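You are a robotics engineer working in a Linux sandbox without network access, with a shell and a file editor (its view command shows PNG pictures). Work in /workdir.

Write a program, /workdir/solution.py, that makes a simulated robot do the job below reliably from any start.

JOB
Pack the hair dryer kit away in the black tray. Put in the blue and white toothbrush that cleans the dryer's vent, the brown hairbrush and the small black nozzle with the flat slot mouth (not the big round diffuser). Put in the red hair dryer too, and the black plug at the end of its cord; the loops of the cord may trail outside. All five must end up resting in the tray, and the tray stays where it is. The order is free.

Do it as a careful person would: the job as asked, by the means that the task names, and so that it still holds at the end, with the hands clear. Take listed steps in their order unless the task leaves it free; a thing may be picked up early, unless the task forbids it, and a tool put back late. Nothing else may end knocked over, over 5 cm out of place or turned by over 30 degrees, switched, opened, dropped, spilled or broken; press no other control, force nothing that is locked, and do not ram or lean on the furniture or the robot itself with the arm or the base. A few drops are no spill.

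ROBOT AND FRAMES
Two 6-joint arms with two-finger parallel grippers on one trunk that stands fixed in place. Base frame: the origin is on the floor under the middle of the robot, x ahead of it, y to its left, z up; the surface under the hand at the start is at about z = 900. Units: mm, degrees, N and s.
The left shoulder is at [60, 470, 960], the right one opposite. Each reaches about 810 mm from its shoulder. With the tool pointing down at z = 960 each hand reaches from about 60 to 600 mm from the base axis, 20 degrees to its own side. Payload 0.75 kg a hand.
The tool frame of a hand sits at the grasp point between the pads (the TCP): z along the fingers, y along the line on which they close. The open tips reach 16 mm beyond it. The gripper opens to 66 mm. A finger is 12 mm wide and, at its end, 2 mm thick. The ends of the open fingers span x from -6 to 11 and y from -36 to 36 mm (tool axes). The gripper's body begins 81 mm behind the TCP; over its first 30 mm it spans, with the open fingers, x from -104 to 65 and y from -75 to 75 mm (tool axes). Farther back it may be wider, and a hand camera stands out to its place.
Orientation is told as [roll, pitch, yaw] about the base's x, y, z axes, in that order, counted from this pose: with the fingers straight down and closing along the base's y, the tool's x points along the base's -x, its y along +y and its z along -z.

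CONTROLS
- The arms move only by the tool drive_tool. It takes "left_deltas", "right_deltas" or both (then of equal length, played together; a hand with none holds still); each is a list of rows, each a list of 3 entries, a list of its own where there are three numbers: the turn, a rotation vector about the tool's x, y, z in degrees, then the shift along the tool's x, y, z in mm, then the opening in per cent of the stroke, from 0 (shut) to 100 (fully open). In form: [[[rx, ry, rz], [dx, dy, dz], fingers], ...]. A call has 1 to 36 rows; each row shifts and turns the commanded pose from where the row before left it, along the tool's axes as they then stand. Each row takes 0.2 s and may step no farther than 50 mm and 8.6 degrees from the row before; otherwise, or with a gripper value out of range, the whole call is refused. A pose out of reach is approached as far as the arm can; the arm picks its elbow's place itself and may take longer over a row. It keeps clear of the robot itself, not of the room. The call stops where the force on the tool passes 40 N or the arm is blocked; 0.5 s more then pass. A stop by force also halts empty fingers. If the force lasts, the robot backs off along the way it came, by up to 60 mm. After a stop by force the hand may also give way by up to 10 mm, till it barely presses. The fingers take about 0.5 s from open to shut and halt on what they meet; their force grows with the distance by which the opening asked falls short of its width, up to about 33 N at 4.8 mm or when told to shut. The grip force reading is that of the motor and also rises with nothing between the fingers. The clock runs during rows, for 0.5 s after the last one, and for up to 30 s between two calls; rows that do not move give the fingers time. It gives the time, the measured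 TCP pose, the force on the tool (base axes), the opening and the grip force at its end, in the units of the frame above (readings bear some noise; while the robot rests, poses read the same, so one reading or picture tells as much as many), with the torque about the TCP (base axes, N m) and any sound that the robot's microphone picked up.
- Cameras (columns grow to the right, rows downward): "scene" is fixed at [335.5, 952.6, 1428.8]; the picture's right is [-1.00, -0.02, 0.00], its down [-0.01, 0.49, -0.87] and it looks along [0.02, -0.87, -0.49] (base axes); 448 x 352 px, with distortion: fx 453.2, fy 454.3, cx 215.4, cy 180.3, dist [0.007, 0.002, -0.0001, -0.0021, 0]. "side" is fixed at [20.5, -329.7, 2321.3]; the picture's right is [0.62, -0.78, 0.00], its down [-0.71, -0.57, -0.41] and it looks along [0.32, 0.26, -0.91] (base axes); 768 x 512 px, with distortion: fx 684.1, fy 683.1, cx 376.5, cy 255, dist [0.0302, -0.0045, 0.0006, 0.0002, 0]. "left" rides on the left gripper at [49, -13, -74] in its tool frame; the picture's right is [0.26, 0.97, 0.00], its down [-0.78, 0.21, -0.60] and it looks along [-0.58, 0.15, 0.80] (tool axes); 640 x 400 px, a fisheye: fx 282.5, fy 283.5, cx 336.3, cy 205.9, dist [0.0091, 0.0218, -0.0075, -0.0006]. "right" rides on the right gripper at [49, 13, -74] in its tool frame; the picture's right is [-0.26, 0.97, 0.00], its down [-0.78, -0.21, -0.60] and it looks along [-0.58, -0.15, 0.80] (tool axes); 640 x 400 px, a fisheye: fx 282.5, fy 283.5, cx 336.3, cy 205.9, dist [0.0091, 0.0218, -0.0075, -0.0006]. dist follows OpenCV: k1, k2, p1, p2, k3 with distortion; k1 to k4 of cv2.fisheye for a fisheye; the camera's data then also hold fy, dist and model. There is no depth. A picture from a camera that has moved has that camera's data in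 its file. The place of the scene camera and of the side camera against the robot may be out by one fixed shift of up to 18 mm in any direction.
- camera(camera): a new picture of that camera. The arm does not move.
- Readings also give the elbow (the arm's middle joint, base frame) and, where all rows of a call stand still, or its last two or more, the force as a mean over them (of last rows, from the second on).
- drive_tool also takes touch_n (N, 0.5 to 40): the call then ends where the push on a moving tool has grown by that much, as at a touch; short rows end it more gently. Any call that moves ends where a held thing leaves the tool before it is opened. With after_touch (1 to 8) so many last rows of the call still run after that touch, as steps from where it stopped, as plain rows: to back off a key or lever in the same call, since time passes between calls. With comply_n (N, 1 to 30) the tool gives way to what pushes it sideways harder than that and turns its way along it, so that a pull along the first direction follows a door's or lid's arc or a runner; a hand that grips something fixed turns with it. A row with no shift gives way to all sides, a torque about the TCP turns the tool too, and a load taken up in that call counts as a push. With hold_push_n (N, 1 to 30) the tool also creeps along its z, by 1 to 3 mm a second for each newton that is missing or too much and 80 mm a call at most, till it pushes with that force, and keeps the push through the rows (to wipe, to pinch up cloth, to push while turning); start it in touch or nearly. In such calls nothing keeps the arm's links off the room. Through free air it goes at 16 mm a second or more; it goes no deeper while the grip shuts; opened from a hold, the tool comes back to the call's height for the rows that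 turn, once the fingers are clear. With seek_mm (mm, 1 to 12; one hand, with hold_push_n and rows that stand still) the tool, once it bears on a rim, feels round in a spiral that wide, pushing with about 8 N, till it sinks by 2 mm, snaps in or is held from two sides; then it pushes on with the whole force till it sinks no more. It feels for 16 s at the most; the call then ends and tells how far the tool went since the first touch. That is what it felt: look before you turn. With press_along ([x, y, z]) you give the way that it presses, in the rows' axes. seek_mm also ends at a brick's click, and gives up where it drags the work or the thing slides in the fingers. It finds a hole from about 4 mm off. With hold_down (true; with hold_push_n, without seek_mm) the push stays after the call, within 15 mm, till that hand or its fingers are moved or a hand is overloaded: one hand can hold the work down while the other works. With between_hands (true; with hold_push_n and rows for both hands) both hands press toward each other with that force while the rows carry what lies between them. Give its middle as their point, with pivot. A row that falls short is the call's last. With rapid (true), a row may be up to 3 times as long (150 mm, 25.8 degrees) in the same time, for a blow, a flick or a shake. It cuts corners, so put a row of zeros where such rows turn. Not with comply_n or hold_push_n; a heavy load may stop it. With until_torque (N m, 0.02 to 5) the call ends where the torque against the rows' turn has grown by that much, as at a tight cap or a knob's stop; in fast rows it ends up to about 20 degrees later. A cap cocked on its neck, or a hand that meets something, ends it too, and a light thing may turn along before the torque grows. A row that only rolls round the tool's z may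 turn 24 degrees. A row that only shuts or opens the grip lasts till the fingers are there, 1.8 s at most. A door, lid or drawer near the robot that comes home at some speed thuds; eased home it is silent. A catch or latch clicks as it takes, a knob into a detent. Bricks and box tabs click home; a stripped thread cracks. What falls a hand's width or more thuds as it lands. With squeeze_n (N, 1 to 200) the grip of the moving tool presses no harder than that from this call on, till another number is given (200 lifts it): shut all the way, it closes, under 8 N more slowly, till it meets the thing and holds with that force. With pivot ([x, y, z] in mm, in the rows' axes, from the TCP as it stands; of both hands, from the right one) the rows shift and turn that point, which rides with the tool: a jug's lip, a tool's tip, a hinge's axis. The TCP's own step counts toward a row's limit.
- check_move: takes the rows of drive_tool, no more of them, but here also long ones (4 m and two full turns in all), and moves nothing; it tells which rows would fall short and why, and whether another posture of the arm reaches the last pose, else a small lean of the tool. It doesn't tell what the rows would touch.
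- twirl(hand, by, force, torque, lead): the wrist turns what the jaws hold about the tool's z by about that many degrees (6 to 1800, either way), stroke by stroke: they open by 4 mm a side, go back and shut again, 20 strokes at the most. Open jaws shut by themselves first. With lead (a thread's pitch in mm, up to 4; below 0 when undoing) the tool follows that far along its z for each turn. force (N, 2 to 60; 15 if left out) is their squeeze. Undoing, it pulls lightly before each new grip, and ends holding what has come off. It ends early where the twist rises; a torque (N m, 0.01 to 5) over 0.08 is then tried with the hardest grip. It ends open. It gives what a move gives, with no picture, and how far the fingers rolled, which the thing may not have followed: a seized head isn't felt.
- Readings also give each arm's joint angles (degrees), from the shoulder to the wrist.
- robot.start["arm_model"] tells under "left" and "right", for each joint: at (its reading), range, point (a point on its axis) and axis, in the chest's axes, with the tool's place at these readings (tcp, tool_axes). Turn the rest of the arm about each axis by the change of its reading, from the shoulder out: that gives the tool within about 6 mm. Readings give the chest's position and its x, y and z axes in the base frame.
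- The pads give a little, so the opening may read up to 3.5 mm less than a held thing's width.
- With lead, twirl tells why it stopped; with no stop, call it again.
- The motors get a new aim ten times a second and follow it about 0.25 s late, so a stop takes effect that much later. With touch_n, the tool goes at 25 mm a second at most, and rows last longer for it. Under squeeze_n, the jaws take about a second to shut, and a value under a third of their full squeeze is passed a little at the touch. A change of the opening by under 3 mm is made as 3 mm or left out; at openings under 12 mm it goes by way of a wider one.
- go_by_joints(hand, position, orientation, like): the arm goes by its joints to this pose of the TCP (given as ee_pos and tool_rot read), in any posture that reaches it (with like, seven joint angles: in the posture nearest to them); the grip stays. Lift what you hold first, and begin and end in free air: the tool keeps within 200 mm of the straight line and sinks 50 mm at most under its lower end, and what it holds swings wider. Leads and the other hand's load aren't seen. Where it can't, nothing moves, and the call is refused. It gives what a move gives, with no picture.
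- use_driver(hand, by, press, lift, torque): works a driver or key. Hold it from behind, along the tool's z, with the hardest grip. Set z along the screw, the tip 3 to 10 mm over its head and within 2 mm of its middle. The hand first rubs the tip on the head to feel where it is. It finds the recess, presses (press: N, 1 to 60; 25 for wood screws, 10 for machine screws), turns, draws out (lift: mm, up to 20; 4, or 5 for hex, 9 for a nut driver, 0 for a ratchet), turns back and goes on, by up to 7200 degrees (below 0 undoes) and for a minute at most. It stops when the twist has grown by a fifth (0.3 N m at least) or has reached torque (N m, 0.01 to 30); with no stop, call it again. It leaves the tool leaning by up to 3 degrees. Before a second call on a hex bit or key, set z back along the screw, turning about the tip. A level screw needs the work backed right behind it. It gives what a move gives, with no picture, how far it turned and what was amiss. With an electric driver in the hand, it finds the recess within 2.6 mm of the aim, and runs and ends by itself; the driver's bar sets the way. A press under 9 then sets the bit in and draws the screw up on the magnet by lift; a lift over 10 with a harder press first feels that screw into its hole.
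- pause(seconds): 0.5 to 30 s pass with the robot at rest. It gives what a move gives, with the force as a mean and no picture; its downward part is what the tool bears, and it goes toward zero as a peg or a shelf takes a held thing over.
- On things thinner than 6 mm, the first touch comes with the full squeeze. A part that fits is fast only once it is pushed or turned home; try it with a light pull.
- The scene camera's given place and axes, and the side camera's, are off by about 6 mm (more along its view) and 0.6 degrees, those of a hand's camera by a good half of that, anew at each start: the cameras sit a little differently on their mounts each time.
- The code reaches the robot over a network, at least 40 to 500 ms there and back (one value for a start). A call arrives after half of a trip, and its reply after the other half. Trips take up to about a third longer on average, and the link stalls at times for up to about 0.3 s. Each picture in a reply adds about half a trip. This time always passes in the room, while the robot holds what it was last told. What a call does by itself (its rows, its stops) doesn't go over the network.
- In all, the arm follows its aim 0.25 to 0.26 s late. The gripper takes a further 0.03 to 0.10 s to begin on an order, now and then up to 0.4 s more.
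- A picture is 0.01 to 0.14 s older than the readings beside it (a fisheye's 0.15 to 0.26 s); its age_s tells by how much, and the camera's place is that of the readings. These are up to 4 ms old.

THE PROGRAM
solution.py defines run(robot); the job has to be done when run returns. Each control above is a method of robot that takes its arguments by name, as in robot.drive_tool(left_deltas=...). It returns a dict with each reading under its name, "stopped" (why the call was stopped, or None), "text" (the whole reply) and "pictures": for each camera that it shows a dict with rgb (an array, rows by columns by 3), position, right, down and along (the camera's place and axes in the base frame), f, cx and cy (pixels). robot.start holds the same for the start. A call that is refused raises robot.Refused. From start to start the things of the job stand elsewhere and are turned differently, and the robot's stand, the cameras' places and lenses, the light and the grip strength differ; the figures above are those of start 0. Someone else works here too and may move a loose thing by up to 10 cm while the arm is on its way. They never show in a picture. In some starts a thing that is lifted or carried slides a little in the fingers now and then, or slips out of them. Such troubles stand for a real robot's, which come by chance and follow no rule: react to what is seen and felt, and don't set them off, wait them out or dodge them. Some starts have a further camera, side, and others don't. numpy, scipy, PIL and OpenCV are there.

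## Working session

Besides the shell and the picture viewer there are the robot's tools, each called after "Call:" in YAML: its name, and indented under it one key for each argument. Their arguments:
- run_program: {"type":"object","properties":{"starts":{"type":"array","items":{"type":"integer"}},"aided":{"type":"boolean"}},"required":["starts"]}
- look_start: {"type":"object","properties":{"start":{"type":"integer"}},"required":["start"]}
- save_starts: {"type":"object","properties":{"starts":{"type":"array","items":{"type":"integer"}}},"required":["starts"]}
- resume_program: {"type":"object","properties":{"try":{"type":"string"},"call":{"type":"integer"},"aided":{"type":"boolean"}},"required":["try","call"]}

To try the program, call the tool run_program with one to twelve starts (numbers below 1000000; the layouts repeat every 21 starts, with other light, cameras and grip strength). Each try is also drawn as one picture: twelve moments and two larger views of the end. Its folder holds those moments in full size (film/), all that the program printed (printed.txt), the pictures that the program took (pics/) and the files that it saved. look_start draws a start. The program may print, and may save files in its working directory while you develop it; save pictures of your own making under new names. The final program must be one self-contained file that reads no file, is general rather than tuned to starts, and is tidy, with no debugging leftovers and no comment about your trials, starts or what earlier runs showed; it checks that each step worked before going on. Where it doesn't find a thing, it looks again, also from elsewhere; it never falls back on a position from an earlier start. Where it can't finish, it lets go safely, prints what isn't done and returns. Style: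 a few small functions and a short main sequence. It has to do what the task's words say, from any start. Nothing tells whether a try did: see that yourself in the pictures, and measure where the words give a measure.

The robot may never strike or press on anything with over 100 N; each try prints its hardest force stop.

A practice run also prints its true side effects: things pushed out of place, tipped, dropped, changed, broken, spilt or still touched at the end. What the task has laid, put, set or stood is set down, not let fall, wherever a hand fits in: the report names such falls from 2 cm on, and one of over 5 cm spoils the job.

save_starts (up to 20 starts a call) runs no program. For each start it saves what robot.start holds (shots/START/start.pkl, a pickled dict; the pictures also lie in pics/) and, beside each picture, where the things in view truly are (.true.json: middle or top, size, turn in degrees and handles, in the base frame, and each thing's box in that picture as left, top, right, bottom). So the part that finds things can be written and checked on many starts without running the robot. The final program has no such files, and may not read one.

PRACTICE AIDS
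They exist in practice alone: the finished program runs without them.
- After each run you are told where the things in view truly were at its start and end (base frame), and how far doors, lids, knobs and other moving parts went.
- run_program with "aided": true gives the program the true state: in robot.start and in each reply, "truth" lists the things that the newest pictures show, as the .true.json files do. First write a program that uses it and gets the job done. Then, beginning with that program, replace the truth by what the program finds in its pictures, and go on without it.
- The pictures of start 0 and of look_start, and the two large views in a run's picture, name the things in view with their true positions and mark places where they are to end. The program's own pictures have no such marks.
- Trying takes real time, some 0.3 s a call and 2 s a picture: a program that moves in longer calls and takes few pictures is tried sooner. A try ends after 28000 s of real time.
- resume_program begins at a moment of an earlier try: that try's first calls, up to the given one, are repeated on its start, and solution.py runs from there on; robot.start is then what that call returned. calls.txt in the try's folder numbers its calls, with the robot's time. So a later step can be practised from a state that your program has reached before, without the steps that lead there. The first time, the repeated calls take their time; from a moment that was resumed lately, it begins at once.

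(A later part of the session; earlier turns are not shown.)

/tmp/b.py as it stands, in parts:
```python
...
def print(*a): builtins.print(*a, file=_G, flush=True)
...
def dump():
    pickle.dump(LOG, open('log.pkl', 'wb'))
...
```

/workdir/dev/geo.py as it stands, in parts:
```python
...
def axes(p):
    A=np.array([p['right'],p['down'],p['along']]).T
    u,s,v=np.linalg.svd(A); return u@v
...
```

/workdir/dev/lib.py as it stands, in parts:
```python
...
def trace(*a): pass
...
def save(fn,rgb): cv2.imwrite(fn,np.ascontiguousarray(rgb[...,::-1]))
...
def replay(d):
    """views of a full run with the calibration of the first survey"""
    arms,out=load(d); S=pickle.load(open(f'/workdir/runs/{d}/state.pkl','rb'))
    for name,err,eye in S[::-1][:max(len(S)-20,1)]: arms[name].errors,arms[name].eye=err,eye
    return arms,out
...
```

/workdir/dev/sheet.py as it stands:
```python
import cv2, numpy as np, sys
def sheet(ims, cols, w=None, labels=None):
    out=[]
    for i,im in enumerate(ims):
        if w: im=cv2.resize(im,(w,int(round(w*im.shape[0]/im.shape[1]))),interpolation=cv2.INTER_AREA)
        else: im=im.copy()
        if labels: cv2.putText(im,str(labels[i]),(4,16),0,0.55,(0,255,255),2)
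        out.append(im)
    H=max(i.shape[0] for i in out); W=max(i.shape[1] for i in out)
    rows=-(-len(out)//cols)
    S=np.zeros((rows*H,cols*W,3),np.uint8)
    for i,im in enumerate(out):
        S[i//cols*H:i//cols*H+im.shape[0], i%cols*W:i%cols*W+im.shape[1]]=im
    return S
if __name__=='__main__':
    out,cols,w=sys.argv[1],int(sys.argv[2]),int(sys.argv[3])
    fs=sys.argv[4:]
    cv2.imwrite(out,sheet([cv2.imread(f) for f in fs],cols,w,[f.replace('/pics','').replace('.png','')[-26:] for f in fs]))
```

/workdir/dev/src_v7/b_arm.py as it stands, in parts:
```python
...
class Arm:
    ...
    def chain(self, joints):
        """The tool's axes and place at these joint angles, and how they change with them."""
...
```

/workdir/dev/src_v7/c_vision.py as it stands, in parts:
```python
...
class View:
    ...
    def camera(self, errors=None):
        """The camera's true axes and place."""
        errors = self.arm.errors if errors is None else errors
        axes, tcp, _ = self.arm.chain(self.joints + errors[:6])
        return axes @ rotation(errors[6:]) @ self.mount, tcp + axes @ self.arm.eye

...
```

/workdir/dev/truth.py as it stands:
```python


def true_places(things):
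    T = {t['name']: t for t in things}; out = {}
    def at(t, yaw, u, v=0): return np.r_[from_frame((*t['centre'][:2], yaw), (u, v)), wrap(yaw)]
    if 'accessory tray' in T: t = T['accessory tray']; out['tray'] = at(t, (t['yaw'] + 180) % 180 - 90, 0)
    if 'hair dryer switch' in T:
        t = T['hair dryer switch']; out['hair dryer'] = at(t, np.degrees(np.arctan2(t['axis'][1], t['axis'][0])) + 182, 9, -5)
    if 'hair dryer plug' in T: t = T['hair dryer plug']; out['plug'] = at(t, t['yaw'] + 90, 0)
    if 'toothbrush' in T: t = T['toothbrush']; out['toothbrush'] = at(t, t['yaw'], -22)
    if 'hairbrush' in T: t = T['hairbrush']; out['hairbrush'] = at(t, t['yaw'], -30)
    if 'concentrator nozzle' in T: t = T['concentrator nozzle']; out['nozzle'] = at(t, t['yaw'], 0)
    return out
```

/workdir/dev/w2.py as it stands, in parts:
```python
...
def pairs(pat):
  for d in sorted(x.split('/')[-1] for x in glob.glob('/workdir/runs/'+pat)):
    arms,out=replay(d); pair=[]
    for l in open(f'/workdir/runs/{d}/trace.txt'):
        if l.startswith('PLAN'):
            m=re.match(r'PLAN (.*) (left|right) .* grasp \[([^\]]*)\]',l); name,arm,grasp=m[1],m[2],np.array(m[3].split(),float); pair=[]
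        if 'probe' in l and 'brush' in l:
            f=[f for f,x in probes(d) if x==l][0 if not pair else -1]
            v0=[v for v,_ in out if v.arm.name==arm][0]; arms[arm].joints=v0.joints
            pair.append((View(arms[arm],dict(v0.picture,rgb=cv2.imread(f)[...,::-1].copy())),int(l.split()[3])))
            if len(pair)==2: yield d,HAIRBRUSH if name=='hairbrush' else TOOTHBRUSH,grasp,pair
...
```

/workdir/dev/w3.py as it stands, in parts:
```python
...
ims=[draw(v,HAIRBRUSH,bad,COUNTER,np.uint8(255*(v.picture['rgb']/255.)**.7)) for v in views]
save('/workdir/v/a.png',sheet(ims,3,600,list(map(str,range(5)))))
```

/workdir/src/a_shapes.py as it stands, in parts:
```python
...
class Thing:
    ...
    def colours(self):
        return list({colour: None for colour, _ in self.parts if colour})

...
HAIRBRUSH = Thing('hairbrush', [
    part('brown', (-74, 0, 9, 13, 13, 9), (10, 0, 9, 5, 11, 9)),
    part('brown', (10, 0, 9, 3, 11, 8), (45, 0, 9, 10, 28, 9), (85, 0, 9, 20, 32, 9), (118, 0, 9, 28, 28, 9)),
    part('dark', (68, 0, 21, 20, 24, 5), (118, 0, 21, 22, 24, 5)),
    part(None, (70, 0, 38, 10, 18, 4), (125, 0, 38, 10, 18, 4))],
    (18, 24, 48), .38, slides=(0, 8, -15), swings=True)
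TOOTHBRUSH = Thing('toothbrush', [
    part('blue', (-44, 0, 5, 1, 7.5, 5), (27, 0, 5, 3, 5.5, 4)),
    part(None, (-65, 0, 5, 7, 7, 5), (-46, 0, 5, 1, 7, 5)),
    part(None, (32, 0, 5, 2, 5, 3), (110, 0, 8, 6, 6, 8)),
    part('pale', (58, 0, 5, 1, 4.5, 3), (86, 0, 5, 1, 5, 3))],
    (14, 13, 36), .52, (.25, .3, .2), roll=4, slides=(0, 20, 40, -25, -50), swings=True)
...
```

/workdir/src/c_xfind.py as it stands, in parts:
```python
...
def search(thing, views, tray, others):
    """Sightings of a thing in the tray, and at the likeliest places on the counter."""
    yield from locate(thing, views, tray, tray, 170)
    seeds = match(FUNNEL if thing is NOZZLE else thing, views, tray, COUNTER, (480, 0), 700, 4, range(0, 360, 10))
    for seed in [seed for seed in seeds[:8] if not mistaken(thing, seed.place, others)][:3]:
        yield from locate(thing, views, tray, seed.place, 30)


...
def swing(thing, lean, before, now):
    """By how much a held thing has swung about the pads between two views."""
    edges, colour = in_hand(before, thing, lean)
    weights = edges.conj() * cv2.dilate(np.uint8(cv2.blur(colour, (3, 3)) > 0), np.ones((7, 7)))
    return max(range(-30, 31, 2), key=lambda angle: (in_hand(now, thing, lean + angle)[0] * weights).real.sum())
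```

Call:
run_program:
  starts: [191,194,196,198,199,202,203,205,206,207,208,210]
  aided: true

```text
start 191: the program ran to its end; ended at 789 s after 465 calls; force stops 0; side effects: none; picture: runs/022_start191/film.png
truly, at the start (base frame, mm): toothbrush middle [544.0, 228.0, 908.0], turned 3.0 degrees; accessory tray middle [470.0, 30.0, 910.0], turned -90.0 degrees; hairbrush middle [488.0, 430.0, 920.0], turned -56.0 degrees; concentrator nozzle middle [342.0, 232.0, 928.0], turned -19.0 degrees; hair dryer plug middle [376.0, -140.0, 909.0], turned 92.0 degrees; hair dryer middle [600.0, -436.0, 921.0], turned 130.0 degrees; hair dryer cord middle [441.0, -316.0, 905.0]
truly, at the end (base frame, mm): toothbrush middle [510.0, 121.0, 912.0], turned 0.0 degrees; accessory tray middle [473.0, 32.0, 910.0], turned -91.0 degrees; hairbrush middle [386.0, 41.0, 924.0], turned 120.0 degrees; concentrator nozzle middle [381.0, -39.0, 932.0], turned -42.0 degrees; hair dryer plug middle [345.0, -82.0, 915.0], turned 87.0 degrees; hair dryer middle [540.0, 1.0, 932.0], turned -98.0 degrees; hair dryer cord middle [428.0, -275.0, 910.0]; outlet switch middle [646.0, 595.0, 1017.0], turned to -12.0 degrees (shut -12.0, open 12.0)
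truly, parts that move: hair dryer switch slides from 0 (shut) to 22 (open) mm: 0 at the start, 0 to 0 on the way, 0 at the end; outlet switch turns from -12 (shut) to 12 (open) degrees: -12 at the start, -12 to -12 on the way, -12 at the end; right grey cupboard door turns from 0 (shut) to 108 (open) degrees: 0 at the start, 0 to 0 on the way, 0 at the end; fan wheel turns from 0 (shut) to 360 (open) degrees: 0 at the start, -0.4 to 0 on the way, -0.4 at the end; middle yellow cupboard door turns from 0 (shut) to 108 (open) degrees: 0 at the start, 0 to 0 on the way, 0 at the end
Done: all five things lie in the tray.

start 194: the program ran to its end; ended at 960 s after 485 calls; force stops 0; side effects: none; picture: runs/022_start194/film.png
truly, at the start (base frame, mm): toothbrush middle [598.0, 285.0, 908.0], turned 19.0 degrees; accessory tray middle [520.0, 80.0, 910.0], turned -90.0 degrees; hairbrush middle [450.0, 491.0, 920.0], turned 152.0 degrees; concentrator nozzle middle [393.0, 263.0, 928.0], turned -174.0 degrees; hair dryer plug middle [426.0, -90.0, 909.0], turned 92.0 degrees; hair dryer middle [650.0, -386.0, 921.0], turned 130.0 degrees; hair dryer cord middle [491.0, -266.0, 905.0]; comb middle [450.0, 1000.0, 902.0], turned -90.0 degrees
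truly, at the end (base frame, mm): toothbrush middle [427.0, 96.0, 912.0], turned -70.0 degrees; accessory tray middle [520.0, 80.0, 910.0], turned -90.0 degrees; hairbrush middle [564.0, 151.0, 924.0], turned -10.0 degrees; concentrator nozzle middle [395.0, 59.0, 932.0], turned -25.0 degrees; hair dryer plug middle [406.0, -9.0, 913.0], turned 87.0 degrees; hair dryer middle [531.0, -1.0, 930.0], turned -112.0 degrees; hair dryer cord middle [441.0, -220.0, 909.0]; outlet switch middle [696.0, 645.0, 1017.0], turned to -12.0 degrees (shut -12.0, open 12.0)
truly, parts that move: hair dryer switch slides from 0 (shut) to 22 (open) mm: 0 at the start, 0 to 0 on the way, 0 at the end; outlet switch turns from -12 (shut) to 12 (open) degrees: -12 at the start, -12 to -12 on the way, -12 at the end; fan wheel turns from 0 (shut) to 360 (open) degrees: 0 at the start, -2.7 to 0 on the way, -2.7 at the end
Trying again: the hairbrush is not where it was.
Done: all five things lie in the tray.

start 196: the program ran to its end; ended at 960 s after 522 calls; force stops 0; side effects: none; picture: runs/022_start196/film.png
truly, at the start (base frame, mm): toothbrush middle [558.0, 246.0, 908.0], turned 8.0 degrees; accessory tray middle [470.0, 30.0, 910.0], turned -90.0 degrees; hairbrush middle [543.0, 379.0, 920.0], turned -156.0 degrees; concentrator nozzle middle [293.0, 341.0, 928.0], turned -118.0 degrees; hair dryer plug middle [376.0, -140.0, 909.0], turned 92.0 degrees; hair dryer middle [600.0, -436.0, 921.0], turned 130.0 degrees; hair dryer cord middle [441.0, -316.0, 905.0]
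truly, at the end (base frame, mm): toothbrush middle [333.0, 51.0, 912.0], turned 99.0 degrees; accessory tray middle [471.0, 30.0, 910.0], turned -90.0 degrees; hairbrush middle [504.0, 120.0, 924.0], turned 1.0 degrees; concentrator nozzle middle [391.0, 46.0, 932.0], turned 152.0 degrees; hair dryer plug middle [342.0, -85.0, 914.0], turned 88.0 degrees; hair dryer middle [531.0, -11.0, 932.0], turned -99.0 degrees; hair dryer cord middle [424.0, -281.0, 910.0]; outlet switch middle [646.0, 595.0, 1017.0], turned to -12.0 degrees (shut -12.0, open 12.0)
truly, parts that move: outlet switch turns from -12 (shut) to 12 (open) degrees: -12 at the start, -12 to -12 on the way, -12 at the end; hair dryer switch slides from 0 (shut) to 22 (open) mm: 0 at the start, 0 to 0 on the way, 0 at the end; fan wheel turns from 0 (shut) to 360 (open) degrees: 0.3 at the start, 0.3 to 0.3 on the way, 0.3 at the end
Trying again: the left arm stopped: stopped in row 4 (left hand): the held thing left the tool; the commanded pose is now the measured one.
Trying again: the left arm stopped: stopped in row 4 (left hand): the held thing left the tool; the commanded pose is now the measured one.
Done: all five things lie in the tray.

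start 198: the program ran to its end; ended at 709 s after 394 calls; force stops 0; side effects: none; picture: runs/022_start198/film.png
truly, at the start (base frame, mm): toothbrush middle [657.0, 277.0, 908.0], turned -172.0 degrees; accessory tray middle [520.0, 80.0, 910.0], turned -90.0 degrees; hairbrush middle [579.0, 412.0, 920.0], turned 5.0 degrees; concentrator nozzle middle [404.0, 272.0, 928.0], turned 103.0 degrees; hair dryer plug middle [426.0, -90.0, 909.0], turned 92.0 degrees; hair dryer middle [650.0, -386.0, 921.0], turned 130.0 degrees; hair dryer cord middle [490.0, -266.0, 905.0]; comb middle [450.0, 1000.0, 902.0], turned -90.0 degrees; outlet switch middle [696.0, 645.0, 1017.0], turned to -12.0 degrees (shut -12.0, open 12.0)
truly, at the end (base frame, mm): toothbrush middle [560.0, 179.0, 912.0], turned -180.0 degrees; accessory tray middle [520.0, 80.0, 910.0], turned -90.0 degrees; hairbrush middle [404.0, 94.0, 924.0], turned 69.0 degrees; concentrator nozzle middle [455.0, 32.0, 932.0], turned 121.0 degrees; hair dryer plug middle [416.0, -15.0, 914.0], turned 88.0 degrees; hair dryer middle [568.0, 53.0, 930.0], turned -100.0 degrees; hair dryer cord middle [485.0, -208.0, 909.0]; outlet switch middle [696.0, 645.0, 1017.0], turned to -12.0 degrees (shut -12.0, open 12.0)
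truly, parts that move: outlet switch turns from -12 (shut) to 12 (open) degrees: -12 at the start, -12 to -12 on the way, -12 at the end; hair dryer switch slides from 0 (shut) to 22 (open) mm: 0 at the start, 0 to 0 on the way, 0 at the end; fan wheel turns from 0 (shut) to 360 (open) degrees: -1.5 at the start, -1.7 to 7.3 on the way, 6.5 at the end
Done: all five things lie in the tray.

start 199: the program ran to its end; ended at 772 s after 387 calls; force stops 0; side effects: none; picture: runs/022_start199/film.png
truly, at the start (base frame, mm): toothbrush middle [632.0, 270.0, 908.0], turned 163.0 degrees; accessory tray middle [520.0, 80.0, 910.0], turned -90.0 degrees; hairbrush middle [381.0, 432.0, 920.0], turned 46.0 degrees; concentrator nozzle middle [484.0, 272.0, 928.0], turned 120.0 degrees; hair dryer plug middle [426.0, -90.0, 909.0], turned 92.0 degrees; hair dryer middle [650.0, -386.0, 921.0], turned 130.0 degrees; comb middle [450.0, 1000.0, 902.0], turned -90.0 degrees; hair dryer cord middle [490.0, -266.0, 905.0]; outlet switch middle [696.0, 645.0, 1017.0], turned to -12.0 degrees (shut -12.0, open 12.0)
truly, at the end (base frame, mm): toothbrush middle [576.0, 170.0, 912.0], turned 180.0 degrees; accessory tray middle [520.0, 80.0, 910.0], turned -90.0 degrees; hairbrush middle [478.0, 134.0, 924.0], turned -180.0 degrees; concentrator nozzle middle [410.0, 50.0, 932.0], turned 147.0 degrees; hair dryer plug middle [397.0, -17.0, 913.0], turned 85.0 degrees; hair dryer middle [522.0, 0.0, 930.0], turned -110.0 degrees; hair dryer cord middle [438.0, -225.0, 909.0]; outlet switch middle [696.0, 645.0, 1017.0], turned to -12.0 degrees (shut -12.0, open 12.0)
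truly, parts that move: outlet switch turns from -12 (shut) to 12 (open) degrees: -12 at the start, -12 to -12 on the way, -12 at the end; hair dryer switch slides from 0 (shut) to 22 (open) mm: 0 at the start, 0 to 0 on the way, 0 at the end; right grey cupboard door turns from 0 (shut) to 108 (open) degrees: 0 at the start, 0 to 0 on the way, 0 at the end; fan wheel turns from 0 (shut) to 360 (open) degrees: -1.7 at the start, -1.8 to -1.7 on the way, -1.8 at the end
Done: all five things lie in the tray.

start 202: the program ran to its end; ended at 662 s after 405 calls; force stops 0; side effects: none; picture: runs/022_start202/film.png
truly, at the start (base frame, mm): toothbrush middle [543.0, 272.0, 908.0], turned 162.0 degrees; accessory tray middle [520.0, 80.0, 910.0], turned -90.0 degrees; hairbrush middle [569.0, 448.0, 920.0], turned -51.0 degrees; concentrator nozzle middle [406.0, 372.0, 928.0], turned -71.0 degrees; hair dryer plug middle [426.0, -90.0, 909.0], turned 92.0 degrees; hair dryer middle [650.0, -386.0, 921.0], turned 130.0 degrees; hair dryer cord middle [491.0, -266.0, 905.0]; hair dryer switch middle [670.0, -351.0, 942.0], slid to 0.0 (shut 0.0, open 22.0)
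truly, at the end (base frame, mm): toothbrush middle [451.0, 126.0, 912.0], turned -10.0 degrees; accessory tray middle [520.0, 80.0, 910.0], turned -90.0 degrees; hairbrush middle [564.0, 131.0, 924.0], turned -10.0 degrees; concentrator nozzle middle [399.0, 71.0, 932.0], turned 30.0 degrees; hair dryer plug middle [395.0, -20.0, 913.0], turned 91.0 degrees; hair dryer middle [520.0, -3.0, 930.0], turned -113.0 degrees; hair dryer cord middle [434.0, -223.0, 909.0]; outlet switch middle [696.0, 645.0, 1017.0], turned to -12.0 degrees (shut -12.0, open 12.0)
truly, parts that move: hair dryer switch slides from 0 (shut) to 22 (open) mm: 0 at the start, 0 to 0 on the way, 0 at the end; outlet switch turns from -12 (shut) to 12 (open) degrees: -12 at the start, -12 to -12 on the way, -12 at the end; fan wheel turns from 0 (shut) to 360 (open) degrees: 0 at the start, -1.3 to 0 on the way, -1.3 at the end
Done: all five things lie in the tray.

start 203: the program ran to its end; ended at 671 s after 364 calls; force stops 0; side effects: none; picture: runs/022_start203/film.png
truly, at the start (base frame, mm): toothbrush middle [516.0, 233.0, 908.0], turned -11.0 degrees; accessory tray middle [470.0, 30.0, 910.0], turned -90.0 degrees; hairbrush middle [474.0, 451.0, 920.0], turned -122.0 degrees; concentrator nozzle middle [292.0, 235.0, 928.0], turned -85.0 degrees; hair dryer plug middle [376.0, -140.0, 909.0], turned 92.0 degrees; hair dryer middle [600.0, -436.0, 921.0], turned 130.0 degrees; hair dryer cord middle [440.0, -316.0, 905.0]
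truly, at the end (base frame, mm): toothbrush middle [487.0, 117.0, 912.0], turned 0.0 degrees; accessory tray middle [470.0, 30.0, 910.0], turned -90.0 degrees; hairbrush middle [389.0, 38.0, 924.0], turned -61.0 degrees; concentrator nozzle middle [344.0, -37.0, 932.0], turned -56.0 degrees; hair dryer plug middle [342.0, -85.0, 915.0], turned 86.0 degrees; hair dryer middle [527.0, 0.0, 932.0], turned -98.0 degrees; hair dryer cord middle [423.0, -277.0, 910.0]; outlet switch middle [646.0, 595.0, 1017.0], turned to -12.0 degrees (shut -12.0, open 12.0)
truly, parts that move: hair dryer switch slides from 0 (shut) to 22 (open) mm: 0 at the start, 0 to 0 on the way, 0 at the end; outlet switch turns from -12 (shut) to 12 (open) degrees: -12 at the start, -12 to -12 on the way, -12 at the end; right grey cupboard door turns from 0 (shut) to 108 (open) degrees: 0 at the start, 0 to 0 on the way, 0 at the end; fan wheel turns from 0 (shut) to 360 (open) degrees: 0 at the start, -0.1 to 1.6 on the way, 1.6 at the end
Trying again: the hairbrush is not where it was.
Done: all five things lie in the tray.

start 205: the program ran to its end; ended at 757 s after 454 calls; force stops 0; side effects: none; picture: runs/022_start205/film.png
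truly, at the start (base frame, mm): toothbrush middle [482.0, 215.0, 908.0], turned 173.0 degrees; accessory tray middle [470.0, 30.0, 910.0], turned -90.0 degrees; hairbrush middle [511.0, 382.0, 920.0], turned -68.0 degrees; concentrator nozzle middle [279.0, 234.0, 928.0], turned -109.0 degrees; hair dryer plug middle [376.0, -140.0, 909.0], turned 92.0 degrees; hair dryer middle [600.0, -436.0, 921.0], turned 130.0 degrees; comb middle [400.0, 950.0, 902.0], turned -90.0 degrees; hair dryer cord middle [441.0, -316.0, 905.0]; outlet switch middle [646.0, 595.0, 1017.0], turned to -12.0 degrees (shut -12.0, open 12.0); diffuser middle [700.0, 850.0, 939.0], turned -90.0 degrees
truly, at the end (base frame, mm): toothbrush middle [499.0, 119.0, 912.0], turned 0.0 degrees; accessory tray middle [470.0, 30.0, 910.0], turned -90.0 degrees; hairbrush middle [395.0, 29.0, 924.0], turned 120.0 degrees; concentrator nozzle middle [366.0, -35.0, 932.0], turned -27.0 degrees; hair dryer plug middle [337.0, -85.0, 915.0], turned 86.0 degrees; hair dryer middle [536.0, -4.0, 931.0], turned -97.0 degrees; hair dryer cord middle [425.0, -279.0, 910.0]; outlet switch middle [646.0, 595.0, 1017.0], turned to -12.0 degrees (shut -12.0, open 12.0)
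truly, parts that move: outlet switch turns from -12 (shut) to 12 (open) degrees: -12 at the start, -12 to -12 on the way, -12 at the end; hair dryer switch slides from 0 (shut) to 22 (open) mm: 0 at the start, 0 to 0 on the way, 0 at the end; right grey cupboard door turns from 0 (shut) to 108 (open) degrees: 0 at the start, 0 to 0 on the way, 0 at the end; fan wheel turns from 0 (shut) to 360 (open) degrees: 1 at the start, 1 to 1 on the way, 1 at the end
Done: all five things lie in the tray.

start 206: the program ran to its end; ended at 687 s after 407 calls; force stops 0; side effects: none; picture: runs/022_start206/film.png
truly, at the start (base frame, mm): toothbrush middle [618.0, 285.0, 908.0], turned -154.0 degrees; accessory tray middle [520.0, 80.0, 910.0], turned -90.0 degrees; hairbrush middle [548.0, 437.0, 920.0], turned -4.0 degrees; concentrator nozzle middle [410.0, 303.0, 928.0], turned -7.0 degrees; hair dryer plug middle [426.0, -90.0, 909.0], turned 92.0 degrees; hair dryer middle [650.0, -386.0, 921.0], turned 130.0 degrees; comb middle [450.0, 1000.0, 902.0], turned -90.0 degrees; hair dryer cord middle [491.0, -266.0, 905.0]; outlet switch middle [696.0, 645.0, 1017.0], turned to -12.0 degrees (shut -12.0, open 12.0)
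truly, at the end (base frame, mm): toothbrush middle [582.0, 178.0, 912.0], turned -179.0 degrees; accessory tray middle [520.0, 80.0, 910.0], turned -90.0 degrees; hairbrush middle [387.0, 87.0, 924.0], turned 80.0 degrees; concentrator nozzle middle [452.0, 49.0, 932.0], turned -51.0 degrees; hair dryer plug middle [423.0, -2.0, 913.0], turned 89.0 degrees; hair dryer middle [565.0, 58.0, 930.0], turned -97.0 degrees; outlet switch middle [696.0, 645.0, 1017.0], turned to -12.0 degrees (shut -12.0, open 12.0); hair dryer cord middle [485.0, -198.0, 910.0]
truly, parts that move: outlet switch turns from -12 (shut) to 12 (open) degrees: -12 at the start, -12 to -12 on the way, -12 at the end; hair dryer switch slides from 0 (shut) to 22 (open) mm: 0 at the start, 0 to 0 on the way, 0 at the end; right grey cupboard door turns from 0 (shut) to 108 (open) degrees: 0 at the start, 0 to 0 on the way, 0 at the end; fan wheel turns from 0 (shut) to 360 (open) degrees: -2.6 at the start, -2.9 to -1.1 on the way, -1.4 at the end
Done: all five things lie in the tray.

start 207: the program ran to its end; ended at 943 s after 490 calls; force stops 0; side effects: none; picture: runs/022_start207/film.png
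truly, at the start (base frame, mm): toothbrush middle [614.0, 324.0, 908.0], turned 177.0 degrees; accessory tray middle [470.0, 130.0, 910.0], turned -90.0 degrees; hairbrush middle [396.0, 534.0, 920.0], turned 103.0 degrees; concentrator nozzle middle [277.0, 421.0, 928.0], turned 139.0 degrees; hair dryer plug middle [376.0, -40.0, 909.0], turned 92.0 degrees; hair dryer middle [600.0, -336.0, 921.0], turned 130.0 degrees; hair dryer cord middle [441.0, -216.0, 905.0]; hair dryer switch middle [620.0, -301.0, 942.0], slid to 0.0 (shut 0.0, open 22.0)
truly, at the end (base frame, mm): toothbrush middle [330.0, 131.0, 912.0], turned -90.0 degrees; accessory tray middle [469.0, 131.0, 910.0], turned -90.0 degrees; hairbrush middle [492.0, 214.0, 924.0], turned -10.0 degrees; concentrator nozzle middle [380.0, 112.0, 932.0], turned 150.0 degrees; hair dryer plug middle [334.0, 20.0, 914.0], turned 99.0 degrees; hair dryer middle [473.0, 90.0, 930.0], turned -108.0 degrees; outlet switch middle [646.0, 695.0, 1017.0], turned to -12.0 degrees (shut -12.0, open 12.0); hair dryer cord middle [401.0, -161.0, 910.0]; fan wheel middle [448.0, 151.0, 943.0], turned to 3.8 degrees (shut 0.0, open 360.0)
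truly, parts that move: hair dryer switch slides from 0 (shut) to 22 (open) mm: 0 at the start, 0 to 0 on the way, 0 at the end; outlet switch turns from -12 (shut) to 12 (open) degrees: -12 at the start, -12 to -12 on the way, -12 at the end; fan wheel turns from 0 (shut) to 360 (open) degrees: -1.3 at the start, -1.3 to 3.9 on the way, 3.8 at the end
Trying again: the left arm stopped: stopped in row 3 (left hand): the held thing left the tool; the commanded pose is now the measured one.
Done: all five things lie in the tray.

start 208: the program ran to its end; ended at 813 s after 443 calls; force stops 0; side effects: none; picture: runs/022_start208/film.png
truly, at the start (base frame, mm): toothbrush middle [514.0, 274.0, 908.0], turned -164.0 degrees; accessory tray middle [470.0, 30.0, 910.0], turned -90.0 degrees; hairbrush middle [421.0, 403.0, 920.0], turned 19.0 degrees; concentrator nozzle middle [292.0, 237.0, 928.0], turned -157.0 degrees; hair dryer plug middle [376.0, -140.0, 909.0], turned 92.0 degrees; hair dryer middle [600.0, -436.0, 921.0], turned 130.0 degrees; hair dryer cord middle [440.0, -316.0, 905.0]
truly, at the end (base frame, mm): toothbrush middle [493.0, 123.0, 912.0], turned 179.0 degrees; accessory tray middle [473.0, 33.0, 910.0], turned -90.0 degrees; hairbrush middle [397.0, 39.0, 924.0], turned 120.0 degrees; concentrator nozzle middle [376.0, -41.0, 932.0], turned -59.0 degrees; hair dryer plug middle [340.0, -81.0, 915.0], turned 86.0 degrees; hair dryer middle [540.0, 2.0, 930.0], turned -96.0 degrees; hair dryer cord middle [428.0, -275.0, 909.0]
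truly, parts that move: fan wheel turns from 0 (shut) to 360 (open) degrees: 0 at the start, 0 to 0.8 on the way, 0.8 at the end; outlet switch turns from -12 (shut) to 12 (open) degrees: -12 at the start, -12 to -12 on the way, -12 at the end; hair dryer switch slides from 0 (shut) to 22 (open) mm: 0 at the start, 0 to 0 on the way, 0 at the end
Trying again: the toothbrush is not where it was.
Done: all five things lie in the tray.

start 210: the program ran to its end; ended at 690 s after 420 calls; force stops 0; side effects: none; picture: runs/022_start210/film.png
truly, at the start (base frame, mm): toothbrush middle [550.0, 330.0, 908.0], turned -18.0 degrees; accessory tray middle [470.0, 130.0, 910.0], turned -90.0 degrees; hairbrush middle [342.0, 440.0, 920.0], turned -12.0 degrees; concentrator nozzle middle [373.0, 330.0, 928.0], turned -122.0 degrees; hair dryer plug middle [376.0, -40.0, 909.0], turned 92.0 degrees; hair dryer middle [600.0, -336.0, 921.0], turned 130.0 degrees; hair dryer cord middle [441.0, -216.0, 905.0]; hair dryer switch middle [620.0, -301.0, 942.0], slid to 0.0 (shut 0.0, open 22.0)
truly, at the end (base frame, mm): toothbrush middle [392.0, 155.0, 912.0], turned 111.0 degrees; accessory tray middle [470.0, 130.0, 910.0], turned -90.0 degrees; hairbrush middle [527.0, 213.0, 924.0], turned -8.0 degrees; concentrator nozzle middle [351.0, 112.0, 932.0], turned 60.0 degrees; hair dryer plug middle [352.0, 39.0, 913.0], turned 86.0 degrees; hair dryer middle [503.0, 79.0, 930.0], turned -113.0 degrees; outlet switch middle [646.0, 695.0, 1017.0], turned to -12.0 degrees (shut -12.0, open 12.0); hair dryer cord middle [401.0, -160.0, 909.0]
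truly, parts that move: hair dryer switch slides from 0 (shut) to 22 (open) mm: 0 at the start, 0 to 0 on the way, 0 at the end; fan wheel turns from 0 (shut) to 360 (open) degrees: 0 at the start, -1.2 to 0 on the way, -1.2 at the end; outlet switch turns from -12 (shut) to 12 (open) degrees: -12 at the start, -12 to -12 on the way, -12 at the end
Done: all five things lie in the tray.
```

```bash
cd /workdir/dev; cat e6.py; python e6.py '022_*'; cd ..; for d in runs/022_*; do echo -n "${d#runs/022_}: "; awk '/PLAN/{if(s)printf "[%s] ", s; s=""; h=$2} /swing/{s=s" "$3"/"$9} END{if(s) printf "[%s]", s; print ""}' $d/trace.txt | cut -c1-420; done; grep -H "height" runs/022_*/trace.txt | awk '$3>45'
```

```text
"""final true places in the tray's frame"""
from lib import *
for d in sorted(glob.glob('/workdir/runs/'+sys.argv[1])):
    try: L=pickle.load(open(d+'/log.pkl','rb'))
    except Exception: continue
    T={}
    for e in L:
        r=e[-1]
        if 'truth' in r and r.get('pictures'):
            for t in r['truth']: T[t['name']]=t
    P=true_places(T.values()); tr=P['tray']; p=P['plug']; t=T['hair dryer plug']
    print(d[-12:], 'plug', to_frame(tr,p[:2]), round(wrap(p[2]-tr[2]-180)), 'z',t['centre'][2],'tilt',t['tilt'],'gap',rim_gap(tr,from_frame(p,footprint(PLUG))).min().round(), '| dryer tilt',T['hair dryer']['tilt'], T['hair dryer']['centre'][2], 'gaps',[int(rim_gap(tr,from_frame(P[k.name],footprint(k))).min()) for k in KIT[1:] if k.name in P], 'tilts',[T[n]['tilt'] for n in ('hairbrush','toothbrush','concentrator nozzle')])
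022_start191 plug [-126.  -116.2] -2 z 915.0 tilt 83 gap -8.0 | dryer tilt 98 932.0 gaps [14, 14, 28, 28] tilts [3, 0, 0]
022_start194 plug [-114.  -89.] -3 z 913.0 tilt 93 gap 20.0 | dryer tilt 98 930.0 gaps [-15, 16, 20, 20] tilts [3, 11, 0]
022_start196 plug [-129. -115.] -2 z 914.0 tilt 85 gap -6.0 | dryer tilt 98 932.0 gaps [10, 2, 11, 65] tilts [3, 0, 0]
022_start198 plug [-104.  -95.] -2 z 914.0 tilt 88 gap 14.0 | dryer tilt 98 930.0 gaps [24, 1, 18, 48] tilts [3, 0, 0]
022_start199 plug [-123.  -97.] -5 z 913.0 tilt 93 gap 13.0 | dryer tilt 98 930.0 gaps [-17, 17, 25, 36] tilts [3, 0, 0]
022_start202 plug [-125. -100.] 1 z 913.0 tilt 92 gap 8.0 | dryer tilt 98 930.0 gaps [-16, 16, 13, 24] tilts [3, 0, 0]
022_start203 plug [-128. -115.] -4 z 915.0 tilt 83 gap -6.0 | dryer tilt 98 932.0 gaps [19, 13, 30, 25] tilts [3, 11, 0]
022_start205 plug [-133. -115.] -4 z 915.0 tilt 82 gap -6.0 | dryer tilt 98 931.0 gaps [14, 20, 28, 36] tilts [3, 11, 0]
022_start206 plug [-97. -82.] -1 z 913.0 tilt 93 gap 26.0 | dryer tilt 98 930.0 gaps [25, 3, 18, 66] tilts [3, 0, 0]
022_start207 plug [-135. -111.] 9 z 914.0 tilt 87 gap -5.0 | dryer tilt 98 930.0 gaps [18, 11, 28, 56] tilts [3, 0, 0]
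022_start208 plug [-133. -114.] -4 z 915.0 tilt 82 gap -5.0 | dryer tilt 98 930.0 gaps [15, 14, 28, 22] tilts [3, 11, 0]
022_start210 plug [-118.  -91.] -4 z 913.0 tilt 93 gap 18.0 | dryer tilt 98 930.0 gaps [15, 3, 12, 32] tilts [3, 11, 0]
start191: [ 0/3 0/3 0/3 2/3] [ 0/3 0/3 -2/3 -2/3 -2/3 -2/3 0/3 -2/3 -2/3 0/3 0/3 -2/3 -2/3 -2/3 -2/4 -2/3 0/3 -2/3 -2/3 0/3 2/3 2/3 0/3 2/3 -2/3 2/3 4/3 0/3 0/3 0/3 0/3 -2/3]
start194: [ 0/3 0/2 0/3 0/2 0/2 0/2 0/2 0/2 2/2 2/3 2/2 2/3 2/3 2/3 2/3 2/3 2/3 2/3 2/3 2/3 2/4 2/3 26/4 2/3] [ 0/4 0/5 0/4 0/4 -2/4 -2/4 0/4 2/4 0/4 0/4 0/4 0/4 0/4 -2/4 0/4 0/4 0/4 0/4 0/3] 
start196: [ 0/3 -2/3 -2/3 0/3 0/3 0/3 0/3 0/3 -2/3 -2/3 -2/3 -2/3 -2/3 -2/3 -4/3 -4/3 -4/3 -4/3 -4/3 -6/3 -6/4 -6/4 -6/4 -6/4 -6/3 -6/4 -10/7 -8/6 -8/7 -8/6 -8/7] [ 0/2 0/2] [ 0/4 0/4 0/5] [ 0/19 0/19 0/18 0/19 0/19 0/19 0/19 0/19 0/19 0/19 0/19 0/19 0/18 0/19 0/19] 
start198: [ 0/2 0/2 0/2 0/2 0/2 0/2 0/2 0/2 0/2 0/2 0/2 0/2 0/3 0/2 0/2 0/2 0/2 2/2] [ -2/1 -2/0 -2/0 -2/0 0/0] 
start199: [ 0/3 0/3 0/3 0/4 0/3 0/4 0/4 0/4 0/4 0/4 2/4 0/4 0/4 -2/4 -2/4 0/4 2/5 2/4 2/4 2/5 2/5 -2/4 -2/5] [ 0/2 0/2 0/2 0/2 0/2 0/2] 
start202: [ 0/3 0/3 0/3 0/4 0/3 0/4 0/3 0/3 6/6 6/5 6/6 6/6 6/6 6/6] [ 0/4 0/4 0/4 0/4 0/4 0/4 2/3 2/3 2/3 2/4 0/3 0/4 2/4 0/3 0/3 0/4 0/3 0/3 0/3 0/1 0/1 0/1 0/1 0/1 0/1] 
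start203: [ 0/0 0/1 0/1 0/1 0/0 0/0 0/1 0/0 0/0 0/1 0/1 0/1 4/3 4/3 4/3 4/3 4/3 4/3] [ 0/10 0/10 0/10 0/10 0/10 2/10] 
start205: [ 0/1 0/2 -2/1 -2/1 0/1 -2/2 -2/1 -2/1 -2/2 0/2 -2/2 -2/2 -2/2 0/2 0/2 0/2 0/2 0/2 0/2 0/2 0/2 0/2 0/2 0/2 0/3 0/3 -2/3 16/3 2/2 2/3 -2/5 0/5] [ 0/9 0/9 0/9 0/9 0/8 4/8 2/9 2/8 2/9 2/8 2/9 2/8 2/8 0/9 0/8 -2/7 0/8 0/8 0/7 0/7 -6/7 -4/8 0/8] 
start206: [ 0/3 0/3 0/3 0/3 0/3 2/3 2/3 2/3 2/3 2/3 2/3 2/3 2/3 2/3 2/3 2/3 2/3 2/3 2/3 2/3 2/4 2/4] [ 0/4 0/4 0/4 0/2 0/3 0/2 0/3] 
start207: [ 0/2] [ 0/3 0/3 0/3 0/3 0/3 0/3 0/3 0/3 0/3 0/3 0/3 0/3 0/3 0/3 0/3 0/3 0/3 0/3 2/3 2/3 6/6] [ 0/7 0/6 0/7 0/6 0/7 0/6 0/7 0/6 0/7 0/6 0/6 0/6 0/7 0/6 0/7 0/6 0/6 28/6 0/6 0/6 0/6 0/7] 
start208: [ 0/3 0/3 0/3 2/3 2/3 2/2 2/3 2/3 2/3 0/3 0/3 0/3 0/3 0/3 0/2 2/2 2/3 20/3 2/3 26/3 30/3 30/2] [ 26/20 26/19 20/19 24/19 16/19 16/20] 
start210: [ 0/3 0/3 0/3 0/3 0/3 0/3 0/3 0/3 0/3 0/3] [ -2/6 0/5 -2/5 -2/5 0/5 0/5 0/5 0/5 0/5 2/5 2/5 4/5 4/5 4/6 4/5 4/6 2/5 4/5 2/5 4/6 2/5] 
```

View /workdir/runs/022_start196/film.png

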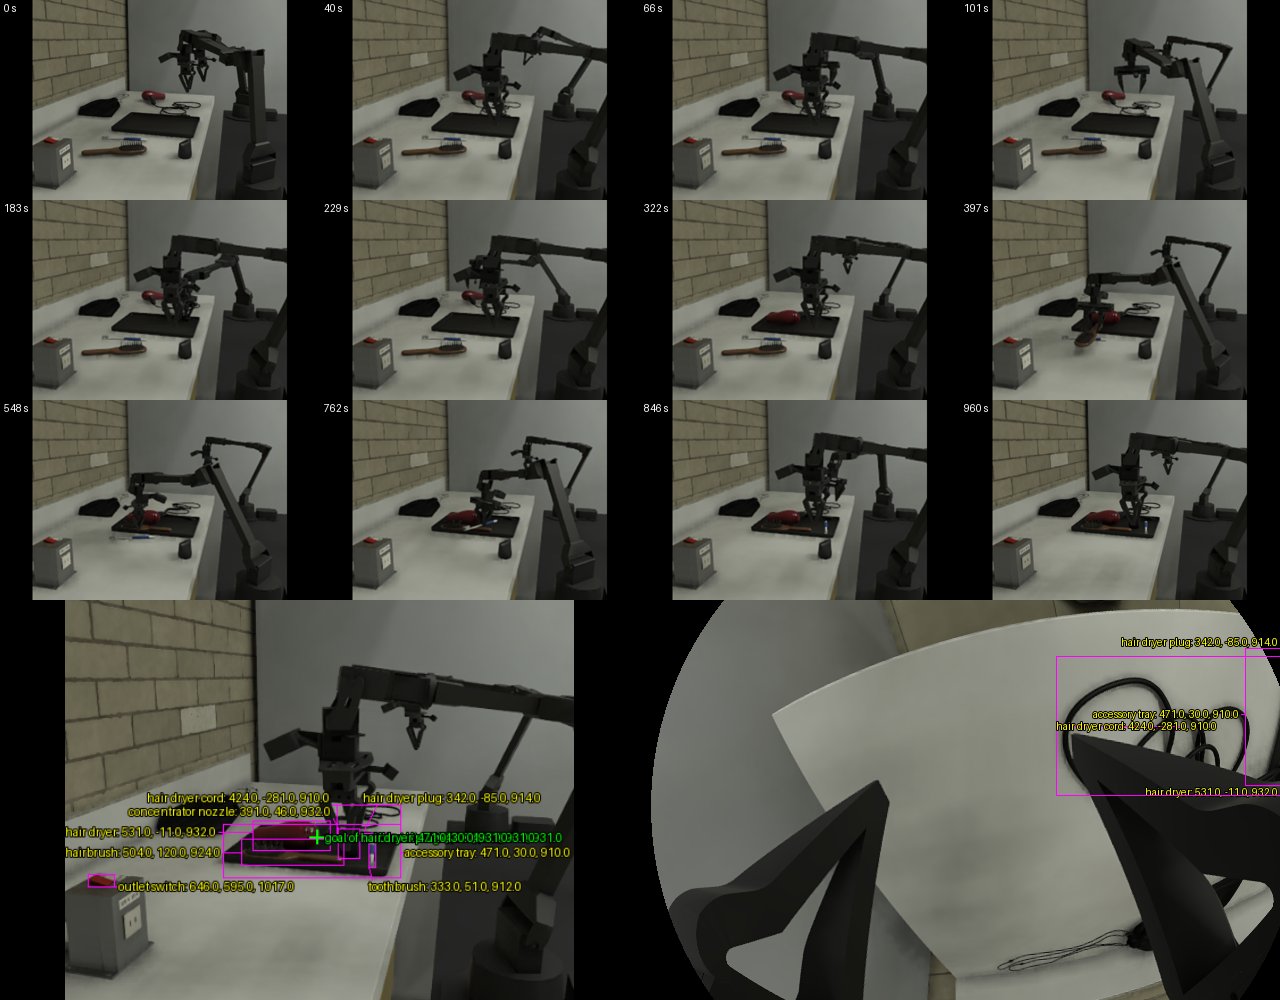

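```bash
cd /workdir/dev; cat > w4.py <<'EOF'
from lib import *
import re
D=[]
for d in sorted(x.split('/')[-1] for x in glob.glob('/workdir/runs/02[12]_*')):
    arms,out=replay(d); cur=None
    for l in open(f'/workdir/runs/{d}/trace.txt'):
        w=l.split()
        if w[0]=='PLAN': cur=None; turn=re.search(r'grasp \[([^\]]*)\]',l)[1].split()
        if w[0]=='swing':
            k=int(w[6]); th=HAIRBRUSH if w[1]=='hairbrush' else TOOTHBRUSH
            def pk(k):
                v=out[k][0]; a=v.arm; axes,tcp,_=a.chain(v.joints+a.errors[:6]); ca,ce=v.camera()
                return dict(rgb=v.picture['rgb'],light=v.light.astype(np.float16),col=v.colours[th.colours[0]].astype(np.float16),clear=v.clear,axes=axes.T@ca,eye=a.eye,centre=v.centre,focal=v.focal,lens=v.lens)
            if cur is None: cur=dict(run=d,thing=th.name,lean=float(w[4]),grasp=turn,ref=pk(k-1),views=[],true=[],est=[],ids=[]); D.append(cur)
            cur['views'].append(pk(k)); cur['true'].append((int(w[8]),float(w[10])-float(w[12]))); cur['est'].append(int(w[2])); cur['ids'].append(k)
pickle.dump(D,open('/tmp/swing.pkl','wb')); print(len(D),sum(len(c['views']) for c in D))
ims=[];lab=[]
for c in D:
    bad=[i for i,(e,t) in enumerate(zip(c['est'],c['true'])) if abs(abs(e)-abs(t[0]-c['true'][0][0]))>9 and c['true'][0][0]<15]
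    if bad:
        ims+= [c['ref']['rgb'],c['views'][bad[0]]['rgb'],c['views'][bad[-1]]['rgb']]; lab+=[c['run'][9:]+' ref',str(c['est'][bad[0]]),str(c['est'][bad[-1]])]
save('/workdir/v/a.png',sheet([np.uint8(255*(i[:,150:530]/255.)**.7) for i in ims],6,300,lab))
EOF
OMP_NUM_THREADS=1 python w4.py; ls -la /tmp/swing.pkl
```

```text
33 558
-rw-r--r-- 1 agent agent 1210667909 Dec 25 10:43 /tmp/swing.pkl
```

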